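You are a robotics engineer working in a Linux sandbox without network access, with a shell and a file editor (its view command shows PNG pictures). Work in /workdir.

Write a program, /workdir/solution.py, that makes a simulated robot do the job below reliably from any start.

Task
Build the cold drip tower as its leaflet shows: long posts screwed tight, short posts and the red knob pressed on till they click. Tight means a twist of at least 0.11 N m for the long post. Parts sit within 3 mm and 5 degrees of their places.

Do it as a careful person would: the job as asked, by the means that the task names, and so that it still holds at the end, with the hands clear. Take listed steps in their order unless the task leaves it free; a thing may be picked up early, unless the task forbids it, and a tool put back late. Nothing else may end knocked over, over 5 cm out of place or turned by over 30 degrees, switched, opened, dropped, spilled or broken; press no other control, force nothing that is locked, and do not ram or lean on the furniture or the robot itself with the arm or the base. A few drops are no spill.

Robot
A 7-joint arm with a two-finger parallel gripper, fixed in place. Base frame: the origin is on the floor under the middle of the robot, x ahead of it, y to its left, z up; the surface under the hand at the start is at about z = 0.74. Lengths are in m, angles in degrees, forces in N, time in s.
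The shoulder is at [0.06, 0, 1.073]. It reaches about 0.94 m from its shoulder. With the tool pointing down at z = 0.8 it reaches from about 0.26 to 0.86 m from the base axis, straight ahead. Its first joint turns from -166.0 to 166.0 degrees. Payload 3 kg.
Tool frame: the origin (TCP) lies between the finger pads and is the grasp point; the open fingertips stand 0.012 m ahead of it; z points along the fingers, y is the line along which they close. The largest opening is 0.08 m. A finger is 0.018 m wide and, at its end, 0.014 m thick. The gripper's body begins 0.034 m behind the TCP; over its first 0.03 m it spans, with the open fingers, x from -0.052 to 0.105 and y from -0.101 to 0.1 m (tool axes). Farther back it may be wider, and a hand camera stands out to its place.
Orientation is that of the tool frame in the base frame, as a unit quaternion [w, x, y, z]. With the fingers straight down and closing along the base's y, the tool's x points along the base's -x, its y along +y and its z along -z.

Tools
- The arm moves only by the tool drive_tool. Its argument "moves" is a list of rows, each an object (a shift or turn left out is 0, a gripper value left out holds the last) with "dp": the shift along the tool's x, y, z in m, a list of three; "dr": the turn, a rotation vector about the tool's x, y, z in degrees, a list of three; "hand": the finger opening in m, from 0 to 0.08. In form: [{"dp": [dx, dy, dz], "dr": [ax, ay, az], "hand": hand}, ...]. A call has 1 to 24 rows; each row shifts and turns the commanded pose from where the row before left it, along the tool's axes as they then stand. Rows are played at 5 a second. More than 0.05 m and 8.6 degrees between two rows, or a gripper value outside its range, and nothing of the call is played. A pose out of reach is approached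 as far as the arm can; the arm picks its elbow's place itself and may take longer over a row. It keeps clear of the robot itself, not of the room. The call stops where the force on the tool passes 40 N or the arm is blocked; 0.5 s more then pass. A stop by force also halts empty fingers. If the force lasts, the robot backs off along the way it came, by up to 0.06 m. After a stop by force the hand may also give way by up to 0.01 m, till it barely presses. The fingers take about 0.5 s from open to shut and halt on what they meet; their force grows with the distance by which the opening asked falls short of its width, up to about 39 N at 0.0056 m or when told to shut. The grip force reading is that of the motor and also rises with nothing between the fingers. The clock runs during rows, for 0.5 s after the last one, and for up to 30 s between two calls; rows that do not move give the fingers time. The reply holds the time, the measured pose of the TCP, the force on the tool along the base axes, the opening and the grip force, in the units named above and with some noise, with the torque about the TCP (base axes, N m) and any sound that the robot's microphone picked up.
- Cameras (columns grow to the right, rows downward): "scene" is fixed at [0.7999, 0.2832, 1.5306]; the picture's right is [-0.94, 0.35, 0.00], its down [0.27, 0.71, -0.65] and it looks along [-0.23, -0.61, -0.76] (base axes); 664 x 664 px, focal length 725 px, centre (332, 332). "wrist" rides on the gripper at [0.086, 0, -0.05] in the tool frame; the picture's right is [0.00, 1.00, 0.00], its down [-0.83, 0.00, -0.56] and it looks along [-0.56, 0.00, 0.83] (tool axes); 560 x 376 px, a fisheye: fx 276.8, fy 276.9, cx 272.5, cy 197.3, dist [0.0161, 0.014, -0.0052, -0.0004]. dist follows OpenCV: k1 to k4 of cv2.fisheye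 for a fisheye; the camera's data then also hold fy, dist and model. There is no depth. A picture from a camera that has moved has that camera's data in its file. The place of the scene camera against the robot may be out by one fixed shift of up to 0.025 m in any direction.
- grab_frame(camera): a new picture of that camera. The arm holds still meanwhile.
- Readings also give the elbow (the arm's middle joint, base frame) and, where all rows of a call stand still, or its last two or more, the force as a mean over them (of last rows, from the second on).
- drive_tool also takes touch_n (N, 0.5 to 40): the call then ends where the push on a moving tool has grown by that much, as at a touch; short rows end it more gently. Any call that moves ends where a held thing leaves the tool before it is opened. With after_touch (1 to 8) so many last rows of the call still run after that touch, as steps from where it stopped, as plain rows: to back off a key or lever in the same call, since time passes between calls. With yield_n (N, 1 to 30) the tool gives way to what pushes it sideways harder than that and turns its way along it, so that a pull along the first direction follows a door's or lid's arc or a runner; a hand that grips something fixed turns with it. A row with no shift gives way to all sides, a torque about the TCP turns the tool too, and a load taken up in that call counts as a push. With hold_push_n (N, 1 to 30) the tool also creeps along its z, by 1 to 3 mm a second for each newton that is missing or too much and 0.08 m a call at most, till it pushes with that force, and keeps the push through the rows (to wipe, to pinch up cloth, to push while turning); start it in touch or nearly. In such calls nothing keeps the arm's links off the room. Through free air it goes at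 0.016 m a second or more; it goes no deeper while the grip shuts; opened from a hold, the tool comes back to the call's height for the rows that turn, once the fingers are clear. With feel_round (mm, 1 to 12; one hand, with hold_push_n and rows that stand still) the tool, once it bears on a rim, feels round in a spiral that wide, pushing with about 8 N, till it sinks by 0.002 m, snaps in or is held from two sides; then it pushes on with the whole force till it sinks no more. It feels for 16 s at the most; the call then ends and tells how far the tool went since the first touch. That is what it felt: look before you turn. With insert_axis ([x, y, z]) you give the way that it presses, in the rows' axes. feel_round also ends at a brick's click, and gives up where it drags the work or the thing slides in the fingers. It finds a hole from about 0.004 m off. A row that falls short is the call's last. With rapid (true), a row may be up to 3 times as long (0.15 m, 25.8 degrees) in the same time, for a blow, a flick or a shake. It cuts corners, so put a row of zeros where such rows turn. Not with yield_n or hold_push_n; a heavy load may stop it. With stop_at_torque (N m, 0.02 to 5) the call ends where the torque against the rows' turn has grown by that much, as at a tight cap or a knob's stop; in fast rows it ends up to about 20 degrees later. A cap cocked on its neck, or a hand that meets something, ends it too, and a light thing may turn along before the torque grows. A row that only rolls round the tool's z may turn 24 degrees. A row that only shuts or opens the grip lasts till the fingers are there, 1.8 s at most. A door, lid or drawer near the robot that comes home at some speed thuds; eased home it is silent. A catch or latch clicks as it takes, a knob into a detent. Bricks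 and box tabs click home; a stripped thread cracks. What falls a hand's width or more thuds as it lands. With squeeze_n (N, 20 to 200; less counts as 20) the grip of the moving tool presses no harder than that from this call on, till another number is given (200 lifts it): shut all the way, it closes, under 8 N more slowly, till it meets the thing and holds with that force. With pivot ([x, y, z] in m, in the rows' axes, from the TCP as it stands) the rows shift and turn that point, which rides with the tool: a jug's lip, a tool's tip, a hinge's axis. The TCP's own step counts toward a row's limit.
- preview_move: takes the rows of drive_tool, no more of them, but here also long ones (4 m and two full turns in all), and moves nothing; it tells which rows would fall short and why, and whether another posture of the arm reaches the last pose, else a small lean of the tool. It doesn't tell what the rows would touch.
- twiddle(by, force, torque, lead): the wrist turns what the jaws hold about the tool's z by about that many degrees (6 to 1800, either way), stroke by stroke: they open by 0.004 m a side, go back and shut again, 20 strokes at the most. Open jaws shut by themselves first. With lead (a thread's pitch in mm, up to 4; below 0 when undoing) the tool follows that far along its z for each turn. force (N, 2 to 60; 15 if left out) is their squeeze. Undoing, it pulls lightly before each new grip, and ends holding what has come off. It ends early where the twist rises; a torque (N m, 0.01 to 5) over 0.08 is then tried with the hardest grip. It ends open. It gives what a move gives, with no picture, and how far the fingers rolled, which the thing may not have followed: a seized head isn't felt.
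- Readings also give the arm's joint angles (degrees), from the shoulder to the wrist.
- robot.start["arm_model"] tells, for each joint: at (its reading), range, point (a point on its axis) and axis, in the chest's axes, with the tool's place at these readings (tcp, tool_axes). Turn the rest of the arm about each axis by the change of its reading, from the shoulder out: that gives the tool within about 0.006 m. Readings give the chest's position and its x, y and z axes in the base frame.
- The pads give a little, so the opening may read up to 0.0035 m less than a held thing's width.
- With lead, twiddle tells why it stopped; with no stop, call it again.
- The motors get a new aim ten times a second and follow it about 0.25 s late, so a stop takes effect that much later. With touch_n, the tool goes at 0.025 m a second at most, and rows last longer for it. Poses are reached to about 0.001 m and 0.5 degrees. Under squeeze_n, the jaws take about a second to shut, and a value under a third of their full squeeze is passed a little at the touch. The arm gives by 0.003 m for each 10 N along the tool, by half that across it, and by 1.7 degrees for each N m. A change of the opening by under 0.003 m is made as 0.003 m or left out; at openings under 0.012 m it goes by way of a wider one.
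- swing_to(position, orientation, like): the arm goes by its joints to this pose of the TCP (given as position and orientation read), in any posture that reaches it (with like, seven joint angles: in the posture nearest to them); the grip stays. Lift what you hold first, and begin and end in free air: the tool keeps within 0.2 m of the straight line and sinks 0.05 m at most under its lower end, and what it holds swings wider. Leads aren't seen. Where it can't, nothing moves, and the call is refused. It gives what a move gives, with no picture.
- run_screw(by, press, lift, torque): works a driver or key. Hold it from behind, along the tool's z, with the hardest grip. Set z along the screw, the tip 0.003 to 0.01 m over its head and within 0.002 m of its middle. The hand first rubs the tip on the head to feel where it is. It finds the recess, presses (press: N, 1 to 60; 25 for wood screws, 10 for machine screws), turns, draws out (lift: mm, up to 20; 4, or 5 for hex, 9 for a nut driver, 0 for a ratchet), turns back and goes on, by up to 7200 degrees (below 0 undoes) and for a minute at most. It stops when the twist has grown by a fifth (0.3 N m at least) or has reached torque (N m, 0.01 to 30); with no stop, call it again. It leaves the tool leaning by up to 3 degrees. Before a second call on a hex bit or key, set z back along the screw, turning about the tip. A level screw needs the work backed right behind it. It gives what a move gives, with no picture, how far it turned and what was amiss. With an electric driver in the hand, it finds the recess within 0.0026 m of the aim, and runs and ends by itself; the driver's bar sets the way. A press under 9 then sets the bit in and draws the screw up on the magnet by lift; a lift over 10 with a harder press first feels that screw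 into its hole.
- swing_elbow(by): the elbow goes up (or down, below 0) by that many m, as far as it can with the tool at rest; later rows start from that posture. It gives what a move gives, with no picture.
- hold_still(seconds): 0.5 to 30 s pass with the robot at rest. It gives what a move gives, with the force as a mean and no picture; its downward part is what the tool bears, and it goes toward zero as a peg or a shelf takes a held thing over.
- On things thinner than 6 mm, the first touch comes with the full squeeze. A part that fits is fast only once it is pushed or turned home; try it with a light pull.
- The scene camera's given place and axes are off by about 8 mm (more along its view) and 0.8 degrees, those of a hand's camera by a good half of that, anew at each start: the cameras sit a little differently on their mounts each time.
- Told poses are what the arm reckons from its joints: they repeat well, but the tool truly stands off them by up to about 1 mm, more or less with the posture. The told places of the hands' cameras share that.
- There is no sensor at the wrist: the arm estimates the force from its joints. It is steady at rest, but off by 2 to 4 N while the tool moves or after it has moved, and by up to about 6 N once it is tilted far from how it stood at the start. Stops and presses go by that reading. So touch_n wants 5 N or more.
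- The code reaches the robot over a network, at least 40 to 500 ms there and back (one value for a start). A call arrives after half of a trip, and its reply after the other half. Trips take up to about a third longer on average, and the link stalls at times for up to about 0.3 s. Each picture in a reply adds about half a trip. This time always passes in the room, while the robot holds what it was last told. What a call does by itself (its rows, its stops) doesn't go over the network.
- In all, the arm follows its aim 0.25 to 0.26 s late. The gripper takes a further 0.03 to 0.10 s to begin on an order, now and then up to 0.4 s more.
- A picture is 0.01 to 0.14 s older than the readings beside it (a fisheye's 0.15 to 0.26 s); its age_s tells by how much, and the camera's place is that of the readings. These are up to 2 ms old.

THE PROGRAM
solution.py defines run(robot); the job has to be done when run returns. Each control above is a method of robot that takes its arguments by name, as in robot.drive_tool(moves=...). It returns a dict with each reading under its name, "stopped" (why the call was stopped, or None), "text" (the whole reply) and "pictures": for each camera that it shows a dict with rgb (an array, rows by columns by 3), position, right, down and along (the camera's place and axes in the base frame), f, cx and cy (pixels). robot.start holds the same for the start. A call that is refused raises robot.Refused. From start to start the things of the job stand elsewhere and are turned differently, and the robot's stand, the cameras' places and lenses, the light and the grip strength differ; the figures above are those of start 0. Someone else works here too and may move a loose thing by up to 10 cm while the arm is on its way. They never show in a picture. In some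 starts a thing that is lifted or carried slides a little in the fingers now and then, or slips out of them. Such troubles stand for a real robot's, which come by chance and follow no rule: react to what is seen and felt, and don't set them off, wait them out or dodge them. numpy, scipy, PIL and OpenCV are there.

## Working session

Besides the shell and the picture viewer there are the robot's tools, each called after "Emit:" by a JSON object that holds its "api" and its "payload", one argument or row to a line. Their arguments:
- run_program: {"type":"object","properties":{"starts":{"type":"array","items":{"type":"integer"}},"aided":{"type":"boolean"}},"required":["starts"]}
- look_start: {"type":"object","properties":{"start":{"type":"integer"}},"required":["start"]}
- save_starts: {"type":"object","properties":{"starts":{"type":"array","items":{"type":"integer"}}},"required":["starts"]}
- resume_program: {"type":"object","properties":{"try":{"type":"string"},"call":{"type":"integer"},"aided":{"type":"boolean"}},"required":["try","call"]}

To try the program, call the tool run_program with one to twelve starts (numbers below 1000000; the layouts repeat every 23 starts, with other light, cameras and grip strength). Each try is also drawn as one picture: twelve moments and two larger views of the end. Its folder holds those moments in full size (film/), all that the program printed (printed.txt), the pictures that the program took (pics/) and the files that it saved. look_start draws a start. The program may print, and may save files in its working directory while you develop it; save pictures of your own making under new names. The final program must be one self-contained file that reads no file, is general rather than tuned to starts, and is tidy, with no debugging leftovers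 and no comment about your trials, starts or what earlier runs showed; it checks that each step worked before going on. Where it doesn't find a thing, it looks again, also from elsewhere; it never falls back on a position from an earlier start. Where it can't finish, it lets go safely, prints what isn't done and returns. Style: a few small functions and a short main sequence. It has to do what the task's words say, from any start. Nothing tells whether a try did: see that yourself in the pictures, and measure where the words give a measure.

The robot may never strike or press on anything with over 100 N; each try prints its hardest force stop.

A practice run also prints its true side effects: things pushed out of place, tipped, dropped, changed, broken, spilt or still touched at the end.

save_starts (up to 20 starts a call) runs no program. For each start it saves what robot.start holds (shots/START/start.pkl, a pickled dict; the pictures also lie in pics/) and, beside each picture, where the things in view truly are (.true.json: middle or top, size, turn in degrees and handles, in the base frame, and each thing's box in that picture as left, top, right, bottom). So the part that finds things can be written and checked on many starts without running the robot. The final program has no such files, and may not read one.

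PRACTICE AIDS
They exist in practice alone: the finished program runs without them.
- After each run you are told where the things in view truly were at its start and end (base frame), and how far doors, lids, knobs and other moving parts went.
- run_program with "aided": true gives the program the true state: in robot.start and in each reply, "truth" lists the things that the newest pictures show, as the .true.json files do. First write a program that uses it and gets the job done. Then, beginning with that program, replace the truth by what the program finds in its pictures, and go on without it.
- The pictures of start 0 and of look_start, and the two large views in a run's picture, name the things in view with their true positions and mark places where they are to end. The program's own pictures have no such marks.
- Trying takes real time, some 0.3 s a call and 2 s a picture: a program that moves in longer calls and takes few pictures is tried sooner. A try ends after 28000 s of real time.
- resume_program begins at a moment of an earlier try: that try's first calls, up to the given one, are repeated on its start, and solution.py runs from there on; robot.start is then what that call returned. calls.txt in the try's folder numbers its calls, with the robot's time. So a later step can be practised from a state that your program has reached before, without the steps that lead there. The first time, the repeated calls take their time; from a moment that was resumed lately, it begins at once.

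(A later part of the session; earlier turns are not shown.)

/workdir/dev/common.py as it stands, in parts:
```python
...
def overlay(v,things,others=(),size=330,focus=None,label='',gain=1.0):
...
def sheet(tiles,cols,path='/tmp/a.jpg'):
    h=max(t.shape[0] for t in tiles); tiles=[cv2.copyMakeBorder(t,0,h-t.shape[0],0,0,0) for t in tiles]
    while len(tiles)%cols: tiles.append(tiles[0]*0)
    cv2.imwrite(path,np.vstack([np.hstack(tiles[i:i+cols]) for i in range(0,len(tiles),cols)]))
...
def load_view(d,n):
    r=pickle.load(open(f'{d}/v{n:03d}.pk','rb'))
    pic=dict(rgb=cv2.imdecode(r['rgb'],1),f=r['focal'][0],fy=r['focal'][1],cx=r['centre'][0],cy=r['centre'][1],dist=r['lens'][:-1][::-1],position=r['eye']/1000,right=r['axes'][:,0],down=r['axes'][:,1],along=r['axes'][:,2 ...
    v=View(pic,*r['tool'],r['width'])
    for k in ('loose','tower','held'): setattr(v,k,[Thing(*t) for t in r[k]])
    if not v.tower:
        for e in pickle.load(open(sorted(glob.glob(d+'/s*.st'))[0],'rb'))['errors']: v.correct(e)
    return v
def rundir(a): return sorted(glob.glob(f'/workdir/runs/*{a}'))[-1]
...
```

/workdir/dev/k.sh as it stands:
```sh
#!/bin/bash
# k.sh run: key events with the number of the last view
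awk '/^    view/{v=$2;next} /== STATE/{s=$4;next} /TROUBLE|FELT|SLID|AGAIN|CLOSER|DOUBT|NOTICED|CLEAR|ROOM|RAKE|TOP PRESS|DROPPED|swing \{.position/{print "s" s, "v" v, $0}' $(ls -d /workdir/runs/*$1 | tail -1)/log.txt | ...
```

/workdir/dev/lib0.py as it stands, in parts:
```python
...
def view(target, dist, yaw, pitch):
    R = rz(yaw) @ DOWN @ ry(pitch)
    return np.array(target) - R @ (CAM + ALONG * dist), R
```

Emit:
{"api": "run_program", "payload": {
  "starts": [8,11,14,15,17,19],
  "aided": true
}}

```text
start 8: the program ran to its end; ended at 1325 s after 464 calls; force stops 0; side effects: none; picture: runs/026_start8/film.png
truly, at the start (base frame, m): drip tower base middle [0.714, 0.143, 0.758], turned 93.0 degrees; cork coaster middle [0.78, 0.431, 0.744], turned -169.0 degrees; glass carafe middle [0.474, 0.22, 0.77], turned -116.0 degrees; carafe collar middle [0.458, 0.431, 0.748], turned 146.0 degrees; large shelf middle [0.701, -0.093, 0.75], turned -88.0 degrees; amber grounds glass middle [0.648, 0.264, 0.768], turned 4.0 degrees; filter disc middle [0.694, 0.4, 0.761], turned 48.0 degrees; spreader dish middle [0.665, 0.493, 0.747], turned -62.0 degrees; small shelf middle [0.516, 0.097, 0.745], turned 9.0 degrees; blue water glass middle [0.76, 0.318, 0.768], turned 36.0 degrees; valve rod middle [0.664, -0.243, 0.781], turned -107.0 degrees; water glass lid middle [0.451, -0.161, 0.747], turned 47.0 degrees; long post middle [0.833, -0.031, 0.799], turned 61.0 degrees; long post middle [0.801, 0.029, 0.799], turned 71.0 degrees; long post middle [0.942, -0.023, 0.799], turned 80.0 degrees; long post middle [0.845, -0.188, 0.799], turned 97.0 degrees
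truly, at the end (base frame, m): drip tower base middle [0.713, 0.143, 0.758], turned 93.0 degrees; cork coaster middle [0.713, 0.142, 0.766], turned -77.0 degrees; glass carafe middle [0.712, 0.142, 0.8], turned -134.0 degrees; carafe collar middle [0.713, 0.142, 0.831], turned 104.0 degrees; large shelf middle [0.714, 0.143, 0.878], turned -87.0 degrees; amber grounds glass middle [0.714, 0.142, 0.885], turned 111.0 degrees; spreader dish middle [0.714, 0.142, 0.915], turned -92.0 degrees; small shelf middle [0.714, 0.143, 0.946], turned 93.0 degrees; blue water glass middle [0.712, 0.209, 0.792], turned 36.0 degrees; valve rod middle [0.664, -0.243, 0.781], turned -107.0 degrees; water glass lid middle [0.451, -0.161, 0.747], turned 47.0 degrees; long post middle [0.665, 0.09, 0.822], turned 80.0 degrees; long post middle [0.66, 0.191, 0.822], turned 79.0 degrees; long post middle [0.762, 0.196, 0.822], turned -2.0 degrees; long post middle [0.767, 0.094, 0.822], turned 137.0 degrees; short post middle [0.683, 0.109, 0.916], turned 80.0 degrees
A mishap: test release.
A mishap: test release.
A mishap: the hand cannot get at the blue glass.
A mishap: the hand cannot get at the blue glass.
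A mishap: the hand cannot get at the blue glass.
A mishap: the hand cannot get at the blue glass.
A mishap: the hand cannot get at the blue glass.
A mishap: the hand cannot get at the blue glass.
Stopped, as the blue glass could not be put in.
Not done: blue glass, rod, lid, knob.

start 11: the program ran to its end; ended at 1055 s after 412 calls; force stops 0; side effects: none; picture: runs/026_start11/film.png
truly, at the start (base frame, m): drip tower base middle [0.625, 0.217, 0.758], turned -173.0 degrees; cork coaster middle [0.756, 0.481, 0.744], turned -105.0 degrees; glass carafe middle [0.428, 0.098, 0.77], turned 61.0 degrees; carafe collar middle [0.489, 0.257, 0.748], turned 155.0 degrees; large shelf middle [0.654, -0.045, 0.75], turned -74.0 degrees; amber grounds glass middle [0.408, 0.403, 0.768], turned -8.0 degrees; filter disc middle [0.573, 0.086, 0.761], turned 95.0 degrees; spreader dish middle [0.537, 0.497, 0.747], turned -28.0 degrees; small shelf middle [0.654, 0.371, 0.745], turned -152.0 degrees; blue water glass middle [0.516, 0.601, 0.768], turned -121.0 degrees; valve rod middle [0.66, -0.179, 0.781], turned -118.0 degrees; water glass lid middle [0.915, -0.104, 0.747], turned -89.0 degrees; long post middle [0.672, 0.067, 0.799], turned 101.0 degrees; long post middle [0.843, -0.034, 0.799], turned 114.0 degrees; long post middle [0.796, -0.031, 0.799], turned 81.0 degrees; long post middle [0.722, -0.196, 0.799], turned 76.0 degrees
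truly, at the end (base frame, m): drip tower base middle [0.625, 0.215, 0.758], turned -173.0 degrees; cork coaster middle [0.624, 0.215, 0.766], turned -135.0 degrees; glass carafe middle [0.625, 0.214, 0.8], turned 68.0 degrees; large shelf middle [0.625, 0.215, 0.878], turned -83.0 degrees; amber grounds glass middle [0.626, 0.214, 0.885], turned -31.0 degrees; spreader dish middle [0.626, 0.213, 0.915], turned -51.0 degrees; small shelf middle [0.662, 0.251, 0.909], turned -111.0 degrees; blue water glass middle [0.516, 0.601, 0.768], turned -121.0 degrees; valve rod middle [0.66, -0.179, 0.781], turned -118.0 degrees; water glass lid middle [0.915, -0.104, 0.747], turned -89.0 degrees; long post middle [0.568, 0.259, 0.822], turned 125.0 degrees; long post middle [0.58, 0.158, 0.822], turned 150.0 degrees; long post middle [0.681, 0.17, 0.822], turned 110.0 degrees; long post middle [0.669, 0.271, 0.822], turned 112.0 degrees; short post middle [0.589, 0.244, 0.916], turned -36.0 degrees; short post middle [0.654, 0.252, 0.916], turned 103.0 degrees
A mishap: test release.
A mishap: the fingers did not shut on the small shelf.
A mishap: the fingers did not shut on the small shelf.
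A mishap: the fingers did not shut on the small shelf.
A mishap: the fingers did not shut on the small shelf.
A mishap: the fingers did not shut on the small shelf.
A mishap: the fingers did not shut on the small shelf.
Stopped, as the small shelf could not be put in.
Not done: small shelf, blue glass, rod, lid, knob.

start 14: the program ran to its end; ended at 1600 s after 671 calls; force stops 0; side effects: none; picture: runs/026_start14/film.png
truly, at the start (base frame, m): drip tower base middle [0.651, 0.097, 0.758], turned -10.0 degrees; cork coaster middle [0.451, 0.073, 0.744], turned -67.0 degrees; glass carafe middle [0.402, 0.196, 0.77], turned -4.0 degrees; carafe collar middle [0.699, 0.513, 0.748], turned 151.0 degrees; large shelf middle [0.656, -0.078, 0.75], turned -88.0 degrees; amber grounds glass middle [0.561, 0.232, 0.768], turned -10.0 degrees; filter disc middle [0.464, 0.315, 0.761], turned -76.0 degrees; spreader dish middle [0.541, 0.342, 0.747], turned 43.0 degrees; small shelf middle [0.596, 0.456, 0.745], turned 96.0 degrees; blue water glass middle [0.694, 0.329, 0.768], turned 145.0 degrees; valve rod middle [0.687, -0.195, 0.781], turned -102.0 degrees; water glass lid middle [0.568, -0.292, 0.747], turned -8.0 degrees; long post middle [0.874, 0.064, 0.799], turned 66.0 degrees; long post middle [0.802, -0.007, 0.799], turned 108.0 degrees; long post middle [0.755, -0.071, 0.799], turned 94.0 degrees; long post middle [0.81, -0.092, 0.799], turned 114.0 degrees
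truly, at the end (base frame, m): drip tower base middle [0.651, 0.097, 0.758], turned -10.0 degrees; cork coaster middle [0.651, 0.097, 0.766], turned -62.0 degrees; glass carafe middle [0.65, 0.096, 0.8], turned -29.0 degrees; carafe collar middle [0.65, 0.096, 0.831], turned 141.0 degrees; large shelf middle [0.651, 0.098, 0.878], turned -100.0 degrees; amber grounds glass middle [0.651, 0.097, 0.885], turned -35.0 degrees; spreader dish middle [0.652, 0.097, 0.915], turned 24.0 degrees; small shelf middle [0.651, 0.098, 0.946], turned -100.0 degrees; blue water glass middle [0.651, 0.099, 0.963], turned -78.0 degrees; valve rod middle [0.643, 0.087, 0.976], turned -11.0 degrees; water glass lid middle [0.568, -0.292, 0.747], turned -8.0 degrees; long post middle [0.692, 0.038, 0.822], turned 90.0 degrees; long post middle [0.591, 0.056, 0.822], turned 123.0 degrees; long post middle [0.609, 0.156, 0.822], turned 116.0 degrees; long post middle [0.71, 0.139, 0.822], turned -160.0 degrees; short post middle [0.613, 0.071, 0.916], turned 115.0 degrees
A mishap: a part has slipped from the fingers.
A mishap: a part has slipped from the fingers.
A mishap: a part has slipped from the fingers.
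A mishap: a part has slipped from the fingers.
A mishap: test release.
A mishap: test release.
A mishap: test release.
A mishap: the hand cannot get at the rod.
A mishap: the hand cannot get at the rod.
A mishap: the hand cannot get at the rod.
A mishap: the hand cannot get at the rod.
A mishap: the hand cannot get at the rod.
A mishap: the hand cannot get at the rod.
Stopped, as the rod could not be put in.
Not done: rod, lid, knob.

start 15: the program ran to its end; ended at 2337 s after 847 calls; force stops 0; side effects: none; picture: runs/026_start15/film.png
truly, at the start (base frame, m): drip tower base middle [0.711, 0.056, 0.758], turned 162.0 degrees; cork coaster middle [0.619, 0.257, 0.744], turned 93.0 degrees; glass carafe middle [0.547, 0.038, 0.77], turned 99.0 degrees; carafe collar middle [0.772, 0.229, 0.748], turned -65.0 degrees; large shelf middle [0.686, -0.145, 0.75], turned -80.0 degrees; amber grounds glass middle [0.536, 0.195, 0.768], turned 170.0 degrees; filter disc middle [0.551, 0.409, 0.761], turned -88.0 degrees; spreader dish middle [0.647, 0.381, 0.747], turned 105.0 degrees; small shelf middle [0.764, 0.4, 0.745], turned -143.0 degrees; blue water glass middle [0.515, 0.282, 0.768], turned -153.0 degrees; valve rod middle [0.692, -0.292, 0.781], turned -110.0 degrees; water glass lid middle [0.5, -0.067, 0.747], turned -18.0 degrees; long post middle [0.83, -0.046, 0.799], turned 68.0 degrees; long post middle [0.843, -0.102, 0.799], turned 108.0 degrees; long post middle [0.913, -0.134, 0.799], turned 90.0 degrees; long post middle [0.867, -0.206, 0.799], turned 117.0 degrees
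truly, at the end (base frame, m): drip tower base middle [0.709, 0.047, 0.758], turned 159.0 degrees; cork coaster middle [0.709, 0.046, 0.766], turned -33.0 degrees; glass carafe middle [0.709, 0.047, 0.8], turned 63.0 degrees; carafe collar middle [0.709, 0.047, 0.831], turned -71.0 degrees; large shelf middle [0.709, 0.046, 0.878], turned -111.0 degrees; amber grounds glass middle [0.709, 0.045, 0.885], turned 149.0 degrees; spreader dish middle [0.709, 0.046, 0.915], turned 69.0 degrees; small shelf middle [0.709, 0.046, 0.946], turned -111.0 degrees; blue water glass middle [0.709, 0.046, 0.963], turned -163.0 degrees; valve rod middle [0.917, -0.251, 0.744], turned 165.0 degrees; water glass lid middle [0.5, -0.067, 0.747], turned -18.0 degrees; long post middle [0.679, 0.113, 0.822], turned 67.0 degrees; long post middle [0.774, 0.076, 0.822], turned 66.0 degrees; long post middle [0.738, -0.019, 0.822], turned -165.0 degrees; long post middle [0.643, 0.018, 0.822], turned 163.0 degrees; short post middle [0.728, 0.003, 0.916], turned 6.0 degrees
A mishap: test release.
A mishap: test release.
A mishap: test release.
A mishap: the hand cannot get at the rod.
A mishap: the hand cannot get at the rod.
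A mishap: the hand cannot get at the rod.
A mishap: the hand cannot get at the rod.
A mishap: the hand cannot get at the rod.
A mishap: the hand cannot get at the rod.
Stopped, as the rod could not be put in.
Not done: rod, lid, knob.

start 17: the program ran to its end; ended at 1624 s after 648 calls; force stops 0; side effects: none; picture: runs/026_start17/film.png
truly, at the start (base frame, m): drip tower base middle [0.678, 0.163, 0.758], turned -90.0 degrees; cork coaster middle [0.507, 0.245, 0.744], turned -77.0 degrees; glass carafe middle [0.453, 0.412, 0.77], turned 121.0 degrees; carafe collar middle [0.696, 0.547, 0.748], turned -129.0 degrees; large shelf middle [0.67, -0.023, 0.75], turned -4.0 degrees; amber grounds glass middle [0.529, 0.144, 0.768], turned 148.0 degrees; filter disc middle [0.818, 0.426, 0.761], turned 105.0 degrees; spreader dish middle [0.566, 0.519, 0.747], turned 143.0 degrees; small shelf middle [0.809, 0.316, 0.745], turned -87.0 degrees; blue water glass middle [0.702, 0.315, 0.768], turned -86.0 degrees; valve rod middle [0.684, -0.17, 0.781], turned -101.0 degrees; water glass lid middle [0.468, -0.057, 0.747], turned -119.0 degrees; long post middle [0.801, 0.029, 0.799], turned 86.0 degrees; long post middle [0.886, -0.016, 0.799], turned 61.0 degrees; long post middle [0.859, -0.101, 0.799], turned 103.0 degrees; long post middle [0.738, -0.183, 0.799], turned 99.0 degrees
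truly, at the end (base frame, m): drip tower base middle [0.677, 0.163, 0.758], turned -90.0 degrees; cork coaster middle [0.678, 0.162, 0.766], turned -77.0 degrees; glass carafe middle [0.677, 0.162, 0.8], turned 90.0 degrees; large shelf middle [0.678, 0.163, 0.878], turned 0.0 degrees; amber grounds glass middle [0.677, 0.163, 0.885], turned -164.0 degrees; spreader dish middle [0.677, 0.163, 0.915], turned 112.0 degrees; small shelf middle [0.678, 0.164, 0.946], turned 90.0 degrees; blue water glass middle [0.678, 0.163, 0.963], turned 89.0 degrees; valve rod middle [0.678, 0.164, 0.975], turned -83.0 degrees; water glass lid middle [0.678, 0.164, 0.992], turned -91.0 degrees; long post middle [0.728, 0.214, 0.822], turned 106.0 degrees; long post middle [0.626, 0.112, 0.822], turned 144.0 degrees; long post middle [0.626, 0.214, 0.822], turned 137.0 degrees; short post middle [0.711, 0.196, 0.916], turned 32.0 degrees; short post middle [0.645, 0.13, 0.916], turned 92.0 degrees; short post middle [0.645, 0.196, 0.916], turned -165.0 degrees
A mishap: a part has slipped from the fingers.
A mishap: a part has slipped from the fingers.
A mishap: test release.
A mishap: test release.
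A mishap: test release.
A mishap: test release.
A mishap: test release.
A mishap: the hand cannot bring the knob to its place.
A mishap: the hand cannot bring the knob to its place.
A mishap: the hand cannot bring the knob to its place.
A mishap: the hand cannot bring the knob to its place.
Stopped, as a mishap could not be made good.
Not done: knob.

start 19: the program ran to its end; ended at 1232 s after 428 calls; force stops 0; side effects: none; picture: runs/026_start19/film.png
truly, at the start (base frame, m): drip tower base middle [0.606, 0.094, 0.758], turned 1.0 degrees; cork coaster middle [0.743, 0.046, 0.744], turned 167.0 degrees; glass carafe middle [0.454, 0.256, 0.77], turned 13.0 degrees; carafe collar middle [0.575, 0.234, 0.748], turned -62.0 degrees; large shelf middle [0.663, -0.092, 0.75], turned -106.0 degrees; amber grounds glass middle [0.55, 0.311, 0.768], turned 6.0 degrees; filter disc middle [0.722, 0.157, 0.761], turned 87.0 degrees; spreader dish middle [0.747, 0.429, 0.747], turned -33.0 degrees; small shelf middle [0.764, 0.296, 0.745], turned -100.0 degrees; blue water glass middle [0.619, 0.474, 0.768], turned -140.0 degrees; valve rod middle [0.702, -0.215, 0.781], turned -59.0 degrees; water glass lid middle [0.411, -0.027, 0.747], turned -33.0 degrees; long post middle [0.828, -0.022, 0.799], turned 80.0 degrees; long post middle [0.875, -0.03, 0.799], turned 90.0 degrees; long post middle [0.863, -0.118, 0.799], turned 95.0 degrees; long post middle [0.876, -0.2, 0.799], turned 92.0 degrees
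truly, at the end (base frame, m): drip tower base middle [0.605, 0.094, 0.758], turned 1.0 degrees; cork coaster middle [0.605, 0.094, 0.766], turned -130.0 degrees; glass carafe middle [0.605, 0.094, 0.8], turned -14.0 degrees; large shelf middle [0.606, 0.094, 0.878], turned -89.0 degrees; amber grounds glass middle [0.606, 0.094, 0.885], turned -23.0 degrees; spreader dish middle [0.605, 0.094, 0.915], turned -156.0 degrees; small shelf middle [0.647, 0.125, 0.91], turned -1.0 degrees; blue water glass middle [0.619, 0.474, 0.768], turned -140.0 degrees; valve rod middle [0.702, -0.215, 0.781], turned -59.0 degrees; water glass lid middle [0.411, -0.027, 0.747], turned -33.0 degrees; long post middle [0.655, 0.146, 0.822], turned 141.0 degrees; long post middle [0.556, 0.042, 0.822], turned 108.0 degrees; long post middle [0.553, 0.144, 0.822], turned 118.0 degrees; short post middle [0.64, 0.062, 0.916], turned 173.0 degrees; short post middle [0.572, 0.127, 0.916], turned 21.0 degrees; short post middle [0.574, 0.061, 0.916], turned 113.0 degrees
A mishap: test release.
A mishap: the hand cannot get at the small shelf.
A mishap: the hand cannot get at the small shelf.
A mishap: the hand cannot get at the small shelf.
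A mishap: the hand cannot get at the small shelf.
A mishap: the hand cannot get at the small shelf.
A mishap: the hand cannot get at the small shelf.
Stopped, as the small shelf could not be put in.
Not done: small shelf, blue glass, rod, lid, knob.
```

```bash
cd /workdir && for r in 8 11 14 15 17 19; do echo == $r; dev/k.sh 026_start$r 150 | sed -n '/DROPPED/,$p' | uniq -f2 | head -17; done
```

```text
== 8
s382 v110 DROPPED small shelf 38
s382 v113 AGAIN small shelf [(0, 0.27, ([915, 99, 749]), 17), (1, 0.71, ([683, 137, 960]), 0), (3, 0.23, ([688, 161, 882]), 0), (4, 0.72, ([683, 137, 
s424 v121 DROPPED blue glass 73
s424 v124 AGAIN blue glass [(0, 0.39, ([721, 214, 783]), 18), (1, 0.28, ([721, 215, 774]), 19), (2, 0.67, ([714, 210, 793]), 61)]
s424 v125 CLOSER 0.48 [713. 210.1 792.9] 61
s450 v125 TROUBLE the hand cannot get at the blue glass
== 11
s324 v94 DROPPED small shelf 74
s324 v97 AGAIN small shelf [(0, 0.12, ([865, 223, 745]), 0), (1, 0.54, ([632, 146, 793]), 94), (2, 0.5, ([602, 184, 761]), 18), (3, 0.15, ([648, 201, 
s324 v100 CLOSER 0.32 [639.4 143. 789.3] 101
s356 v102 TROUBLE the fingers did not shut on the small shelf
== 14
s507 v143 DROPPED small shelf 77
s507 v146 AGAIN small shelf [(0, 0.71, ([607, 277, 745]), 0)]
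s550 v154 DROPPED blue glass 77
s550 v157 AGAIN blue glass [(0, 0.57, ([671, 402, 770]), 85)]
s550 v160 CLOSER 0.51 [670.4 401.9 770.1] 85
s580 v161 NOTICED knob 0.0 [143.6 -2.8 -0. ]
s616 v173 DROPPED rod 16
s616 v174 AGAIN rod [(0, 0.55, ([600, -69, 742]), 90)]
s616 v183 AGAIN rod [(0, 0.33, ([692, 518, 742]), 90), (1, 0.46, ([ 528, -39, 1040]), 41), (2, 0.56, ([708, 122, 803]), 0), (3, 0.13, ([604, 32, 918])
s658 v183 TROUBLE the hand cannot get at the rod
== 15
s342 v99 DROPPED small shelf 34
s342 v102 AGAIN small shelf [(1, 0.46, ([718, 7, 812]), 92), (2, 0.44, ([723, 11, 767]), 0), (3, 0.27, ([736, 58, 876]), 5), (4, 0.65, ([722, 76, 960]
s385 v110 DROPPED blue glass 23
s385 v113 AGAIN blue glass [(0, 0.18, ([906, 128, 769]), 90), (1, 0.24, ([696, 63, 989]), 148), (4, 0.38, ([700, 63, 979]), 0), (5, 0.42, ([700, 63, 9
s385 v116 CLOSER 0.55 [700.8 63.3 979. ] 0
s432 v124 DROPPED rod 34
s432 v125 AGAIN rod [(0, 0.51, ([ 771, -139, 742]), 90)]
s432 v128 CLOSER 0.72 [ 770.8 -139.9 744.6] 89
s461 v128 RAKE rod [ 47.5 -70.5 0. ] [ -8. 687.8 759.1 118.9 8.9 15.7] 9.68
s461 v131 AGAIN rod [(0, 0.56, ([ 801, -205, 742]), 90)]
s461 v134 CLOSER 0.54 [ 803.4 -205. 741.1] 91
s461 v134 RAKE rod [84.6 7.8 0. ] [-16.1 747.1 754.9 30.6 -10.4 6.1] 10.6
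s461 v137 AGAIN rod [(0, 0.64, ([ 876, -188, 742]), 90)]
s461 v140 CLOSER 0.6 [ 874.9 -187.7 742.4] 90
s461 v140 RAKE rod [ 49.5 -69.1 0. ] [-10.6 793.1 757.8 33.3 -24. 14.9] 6.78
s461 v143 AGAIN rod [(0, 0.74, ([731, -0, 782]), 0)]
s461 v152 AGAIN rod [(0, 0.61, ([ 899, -220, 742]), 90)]
== 17
s448 v129 DROPPED small shelf 4
s448 v132 AGAIN small shelf [(0, 0.27, ([913, 137, 743]), 17), (1, 0.64, ([677, 164, 946]), 0), (2, 0.11, ([625, 149, 767]), 0), (3, 0.21, ([653, 144,
s477 v136 DROPPED blue glass 1
s477 v139 AGAIN blue glass [(0, 0.23, ([893, 186, 760]), 101), (1, 0.16, ([680, 164, 974]), 58), (4, 0.16, ([677, 162, 980]), 90), (6, 0.46, ([677, 16
s477 v142 CLOSER 0.75 [678.6 164. 947.3] 4
s544 v155 DROPPED rod 44
s544 v156 AGAIN rod [(0, 0.17, ([887, 111, 782]), 0), (1, 0.72, ([536, 22, 875]), 137), (3, 0.37, ([718, 213, 918]), 0), (4, 0.32, ([687, 123, 992]), 
s544 v158 CLOSER 0.7 [686.9 126.3 987.2] 1
s585 v166 DROPPED lid 1
s585 v167 AGAIN lid [(0, 0.36, ([738, 307, 747]), 0), (5, 0.21, ([ 677, 155, 1017]), 0), (6, 0.72, ([677, 164, 991]), 8)]
s585 v169 CLOSER 0.66 [677. 163.7 991.9] 2
s612 v173 DROPPED knob 17
s612 v174 AGAIN knob [(5, 0.41, ([ 658, 165, 1018]), 0), (6, 0.17, ([ 663, 162, 1024]), 22)]
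s612 v175 CLOSER 0.67 [ 660.3 170.1 1003.6] 176
s631 v178 TROUBLE the hand cannot bring the knob to its place
== 19
s386 v114 DROPPED small shelf 57
s386 v117 AGAIN small shelf [(0, 0.22, ([578, 142, 743]), 6), (1, 0.47, ([569, 91, 819]), 103), (2, 0.51, ([576, 126, 762]), 10), (3, 0.36, ([582, 114
s386 v119 CLOSER 0.65 [576.7 119.4 755.8] 18
s415 v119 TROUBLE the hand cannot get at the small shelf
```

```bash
cd /workdir/dev && cat > vv.py <<'E'
"""vv.py cols size run:view[r] ..."""
from common import *
tiles=[]
for a in sys.argv[3:]:
    r,ns=a.split(':')
    for n in ns.split(','):
        v=load_view(rundir(r),int(n.rstrip('r'))); T=v.loose+v.tower+v.held
        tiles.append(overlay(v,[] if 'r' in n else v.loose+v.held,T,int(sys.argv[2]),label=r[-7:]+' '+n))
sheet(tiles,int(sys.argv[1]))
E
python vv.py 3 500 026_start8:123r 026_start11:98r,102 026_start19:116r,118r 026_start14:174r 026_start15:126r 026_start17:175r,178
```

```text
(no output)
```

View /tmp/a.jpg

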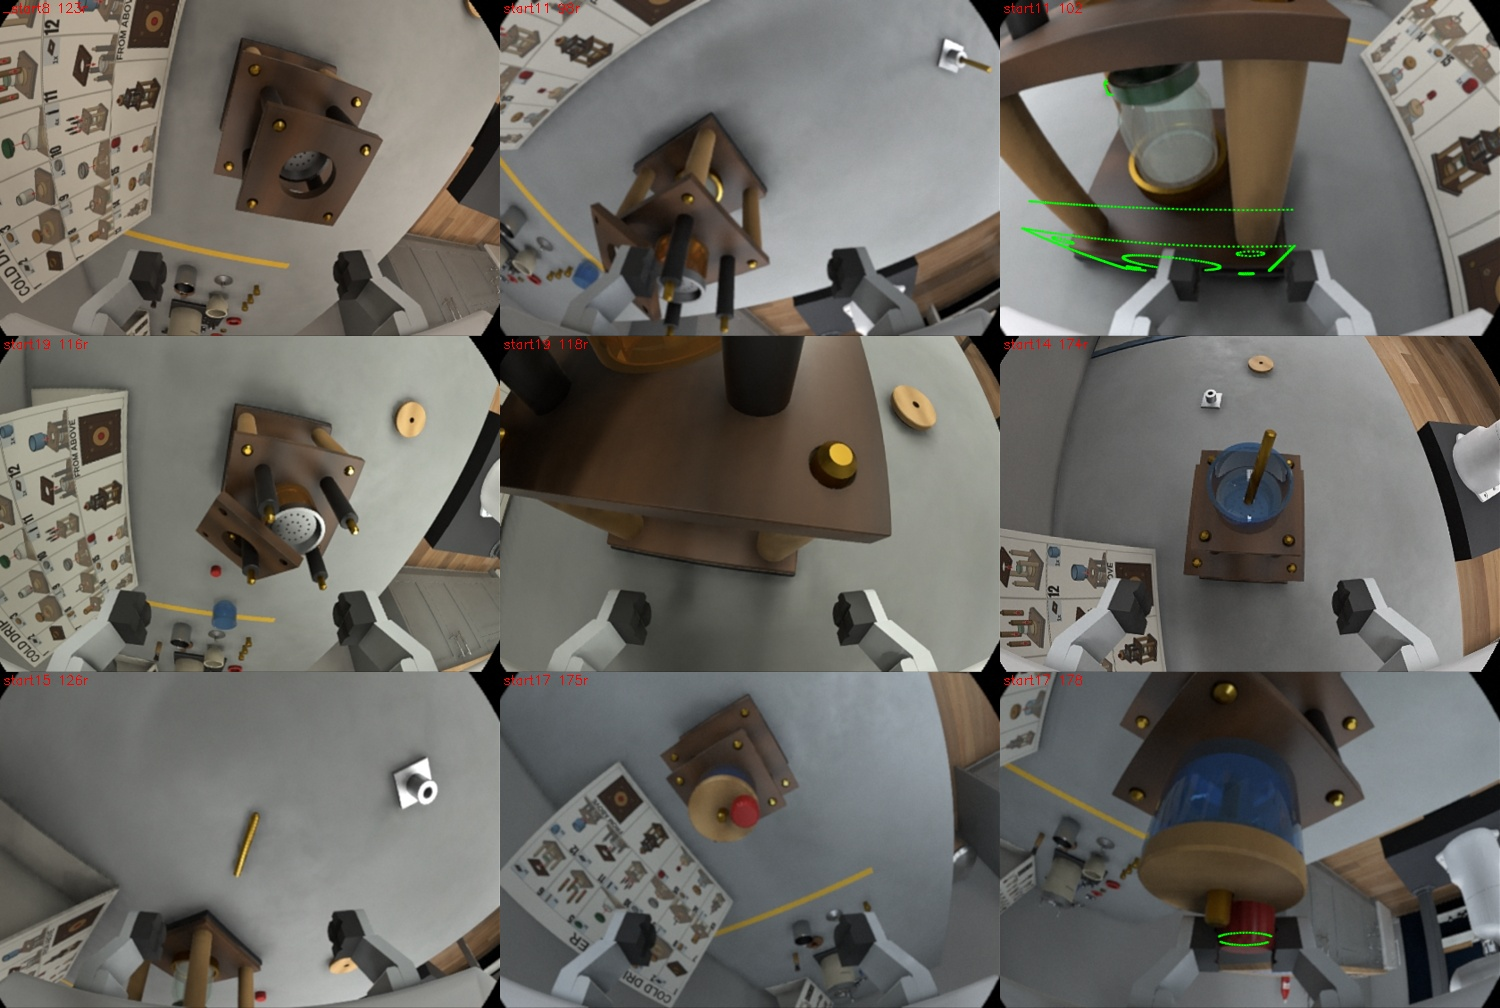

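```bash
cd /workdir && grep -nE "tower 0|STATE|TOWER" runs/026_start15/log.txt | tail -22 | cut -c1-80 | tr '\n' '|'; echo; dev/k.sh 026_start15 130 | sed -n '/v152/,$p' | head -24; grep -E "stopped" runs/026_start15/log.txt | tail -8 | cut -c1-200
```

```text
368:  tower 0.56 [0.3 0.2] -0.09|376:  tower 0.54 [-0.1 -0. ] 0.03|378:== STATE call 324 short post real 860|392:  tower 0.84 [0.3 0.5] -0.15|398:  tower 0.82 [-0.2  0.1] 0.07|400:== STATE call 342 small shelf real 894|422:== STATE call 367 small shelf real 940|436:  tower 0.61 [-0.1 -0.5] 0.2|441:  tower 0.65 [ 0.6 -0.6] 0.26|443:== STATE call 385 blue glass real 975|468:== STATE call 415 blue glass real 1075|482:  tower 0.53 [-0.3  0.3] -0.04|487:  tower 0.55 [-0.4 -0.1] -0.07|489:== STATE call 432 rod real 1110|513:== STATE call 461 rod real 1154|591:== STATE call 581 rod real 1369|639:== STATE call 633 rod real 1498|688:== STATE call 687 rod real 1631|736:== STATE call 739 rod real 1750|784:== STATE call 791 rod real 1874|832:== STATE call 843 rod real 2002|833:== STATE call 843 end real 2002|
s461 v152 AGAIN rod [(0, 0.61, ([ 899, -220, 742]), 90)]
s461 v153 CLOSER 0.69 [ 898.2 -220.7 745.3] 89
s461 v153 RAKE rod [-21.4 -82.3 0. ] [-11.4 849.7 760.2 33.3 -24. 14.9] 4.41
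s461 v156 AGAIN rod [(0, 0.64, ([ 867, -260, 742]), 90)]
s461 v158 CLOSER 0.66 [ 867.2 -259.9 742.4] 90
s461 v158 RAKE rod [83. 18.2 0. ] [-17.3 805.6 758. 199.4 -38.4 12.3] 13.32
s461 v161 AGAIN rod [(0, 0.67, ([ 916, -253, 742]), 90)]
s461 v162 CLOSER 0.68 [ 915.7 -253.5 742.4] 90
s461 v162 TROUBLE the hand cannot get at the rod
s581 v162 RAKE rod [36.5 76.8 0. ] [-20. 872.6 757.3 180. -54. -0. ] 1.52
s581 v163 AGAIN rod [(0, 0.75, ([ 916, -253, 742]), 90)]
s581 v164 CLOSER 0.75 [ 915.7 -253.2 742.4] 90
s581 v164 RAKE rod [36.2 76.9 0. ] [-20. 872.6 757.3 180. -54. -0. ] 1.63
s581 v165 AGAIN rod [(0, 0.72, ([ 916, -253, 742]), 90)]
s581 v166 CLOSER 0.71 [ 915.7 -253.2 742.4] 90
s581 v166 RAKE rod [36.2 76.9 0. ] [-20. 872.7 757.3 180. -54. -0. ] 1.62
s581 v167 AGAIN rod [(0, 0.74, ([ 916, -253, 742]), 90)]
s581 v168 CLOSER 0.7 [ 915.7 -253.3 742.4] 90
s581 v168 RAKE rod [36. 77. 0] [-20. 872.8 757.3 180. -54. -0. ] 1.52
s581 v169 AGAIN rod [(0, 0.73, ([ 916, -253, 742]), 90)]
s581 v170 CLOSER 0.73 [ 915.9 -253. 742.4] 90
s581 v170 RAKE rod [36.1 77. 0. ] [-20. 872.9 757.3 180. -54. 0. ] 1.63
s581 v171 AGAIN rod [(0, 0.74, ([ 916, -253, 742]), 90)]
s581 v172 CLOSER 0.75 [ 915.7 -253.1 742.4] 90
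    #794 t2180 drive {'moves': 24, 'touch_n': 7} [ 883.3 -296.4  772.3] F [1.4, 3.1, 0.5] w 0.0  stopped in row 22: the arm was blocked; the commanded pose is now the measured one
    #795 t2182 drive {'moves': 24, 'touch_n': 7} [ 884.4 -294.3  771.9] F [1.3, 2.4, 1.4] w 0.0  stopped in row 3: the arm was blocked; the commanded pose is now the measured one
    #804 t2210 drive {'moves': 24, 'touch_n': 7} [ 883.7 -297.7  770. ] F [3.3, 2.2, 0.3] w 0.0  stopped in row 22: the arm was blocked; the commanded pose is now the measured one
    #814 t2245 drive {'moves': 24, 'touch_n': 7} [ 882.4 -297.   771. ] F [0.8, 0.9, 2.5] w 0.0  stopped in row 20: the arm was blocked; the commanded pose is now the measured one
    #824 t2279 drive {'moves': 24, 'touch_n': 7} [ 883.2 -297.8  771.1] F [1.9, 1.2, 0.9] w 0.0  stopped in row 22: the arm was blocked (forearm on something outside); the commanded pose is now the me
    #825 t2280 drive {'moves': 24, 'touch_n': 7} [ 884.1 -296.8  770.6] F [1.9, 0.9, 0.8] w 0.0  stopped in row 2: the arm was blocked (forearm on something outside); the commanded pose is now the mea
    #834 t2310 drive {'moves': 24, 'touch_n': 7} [ 883.1 -297.6  770.3] F [0.2, 3.5, 1.8] w 0.0  stopped in row 22: the arm was blocked (forearm on something outside); the commanded pose is now the me
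    #835 t2312 drive {'moves': 24, 'touch_n': 7} [ 889.1 -285.6  770. ] F [0.6, -0.3, 1.4] w 0.0  stopped in row 5: the arm was blocked; the commanded pose is now the measured one
```

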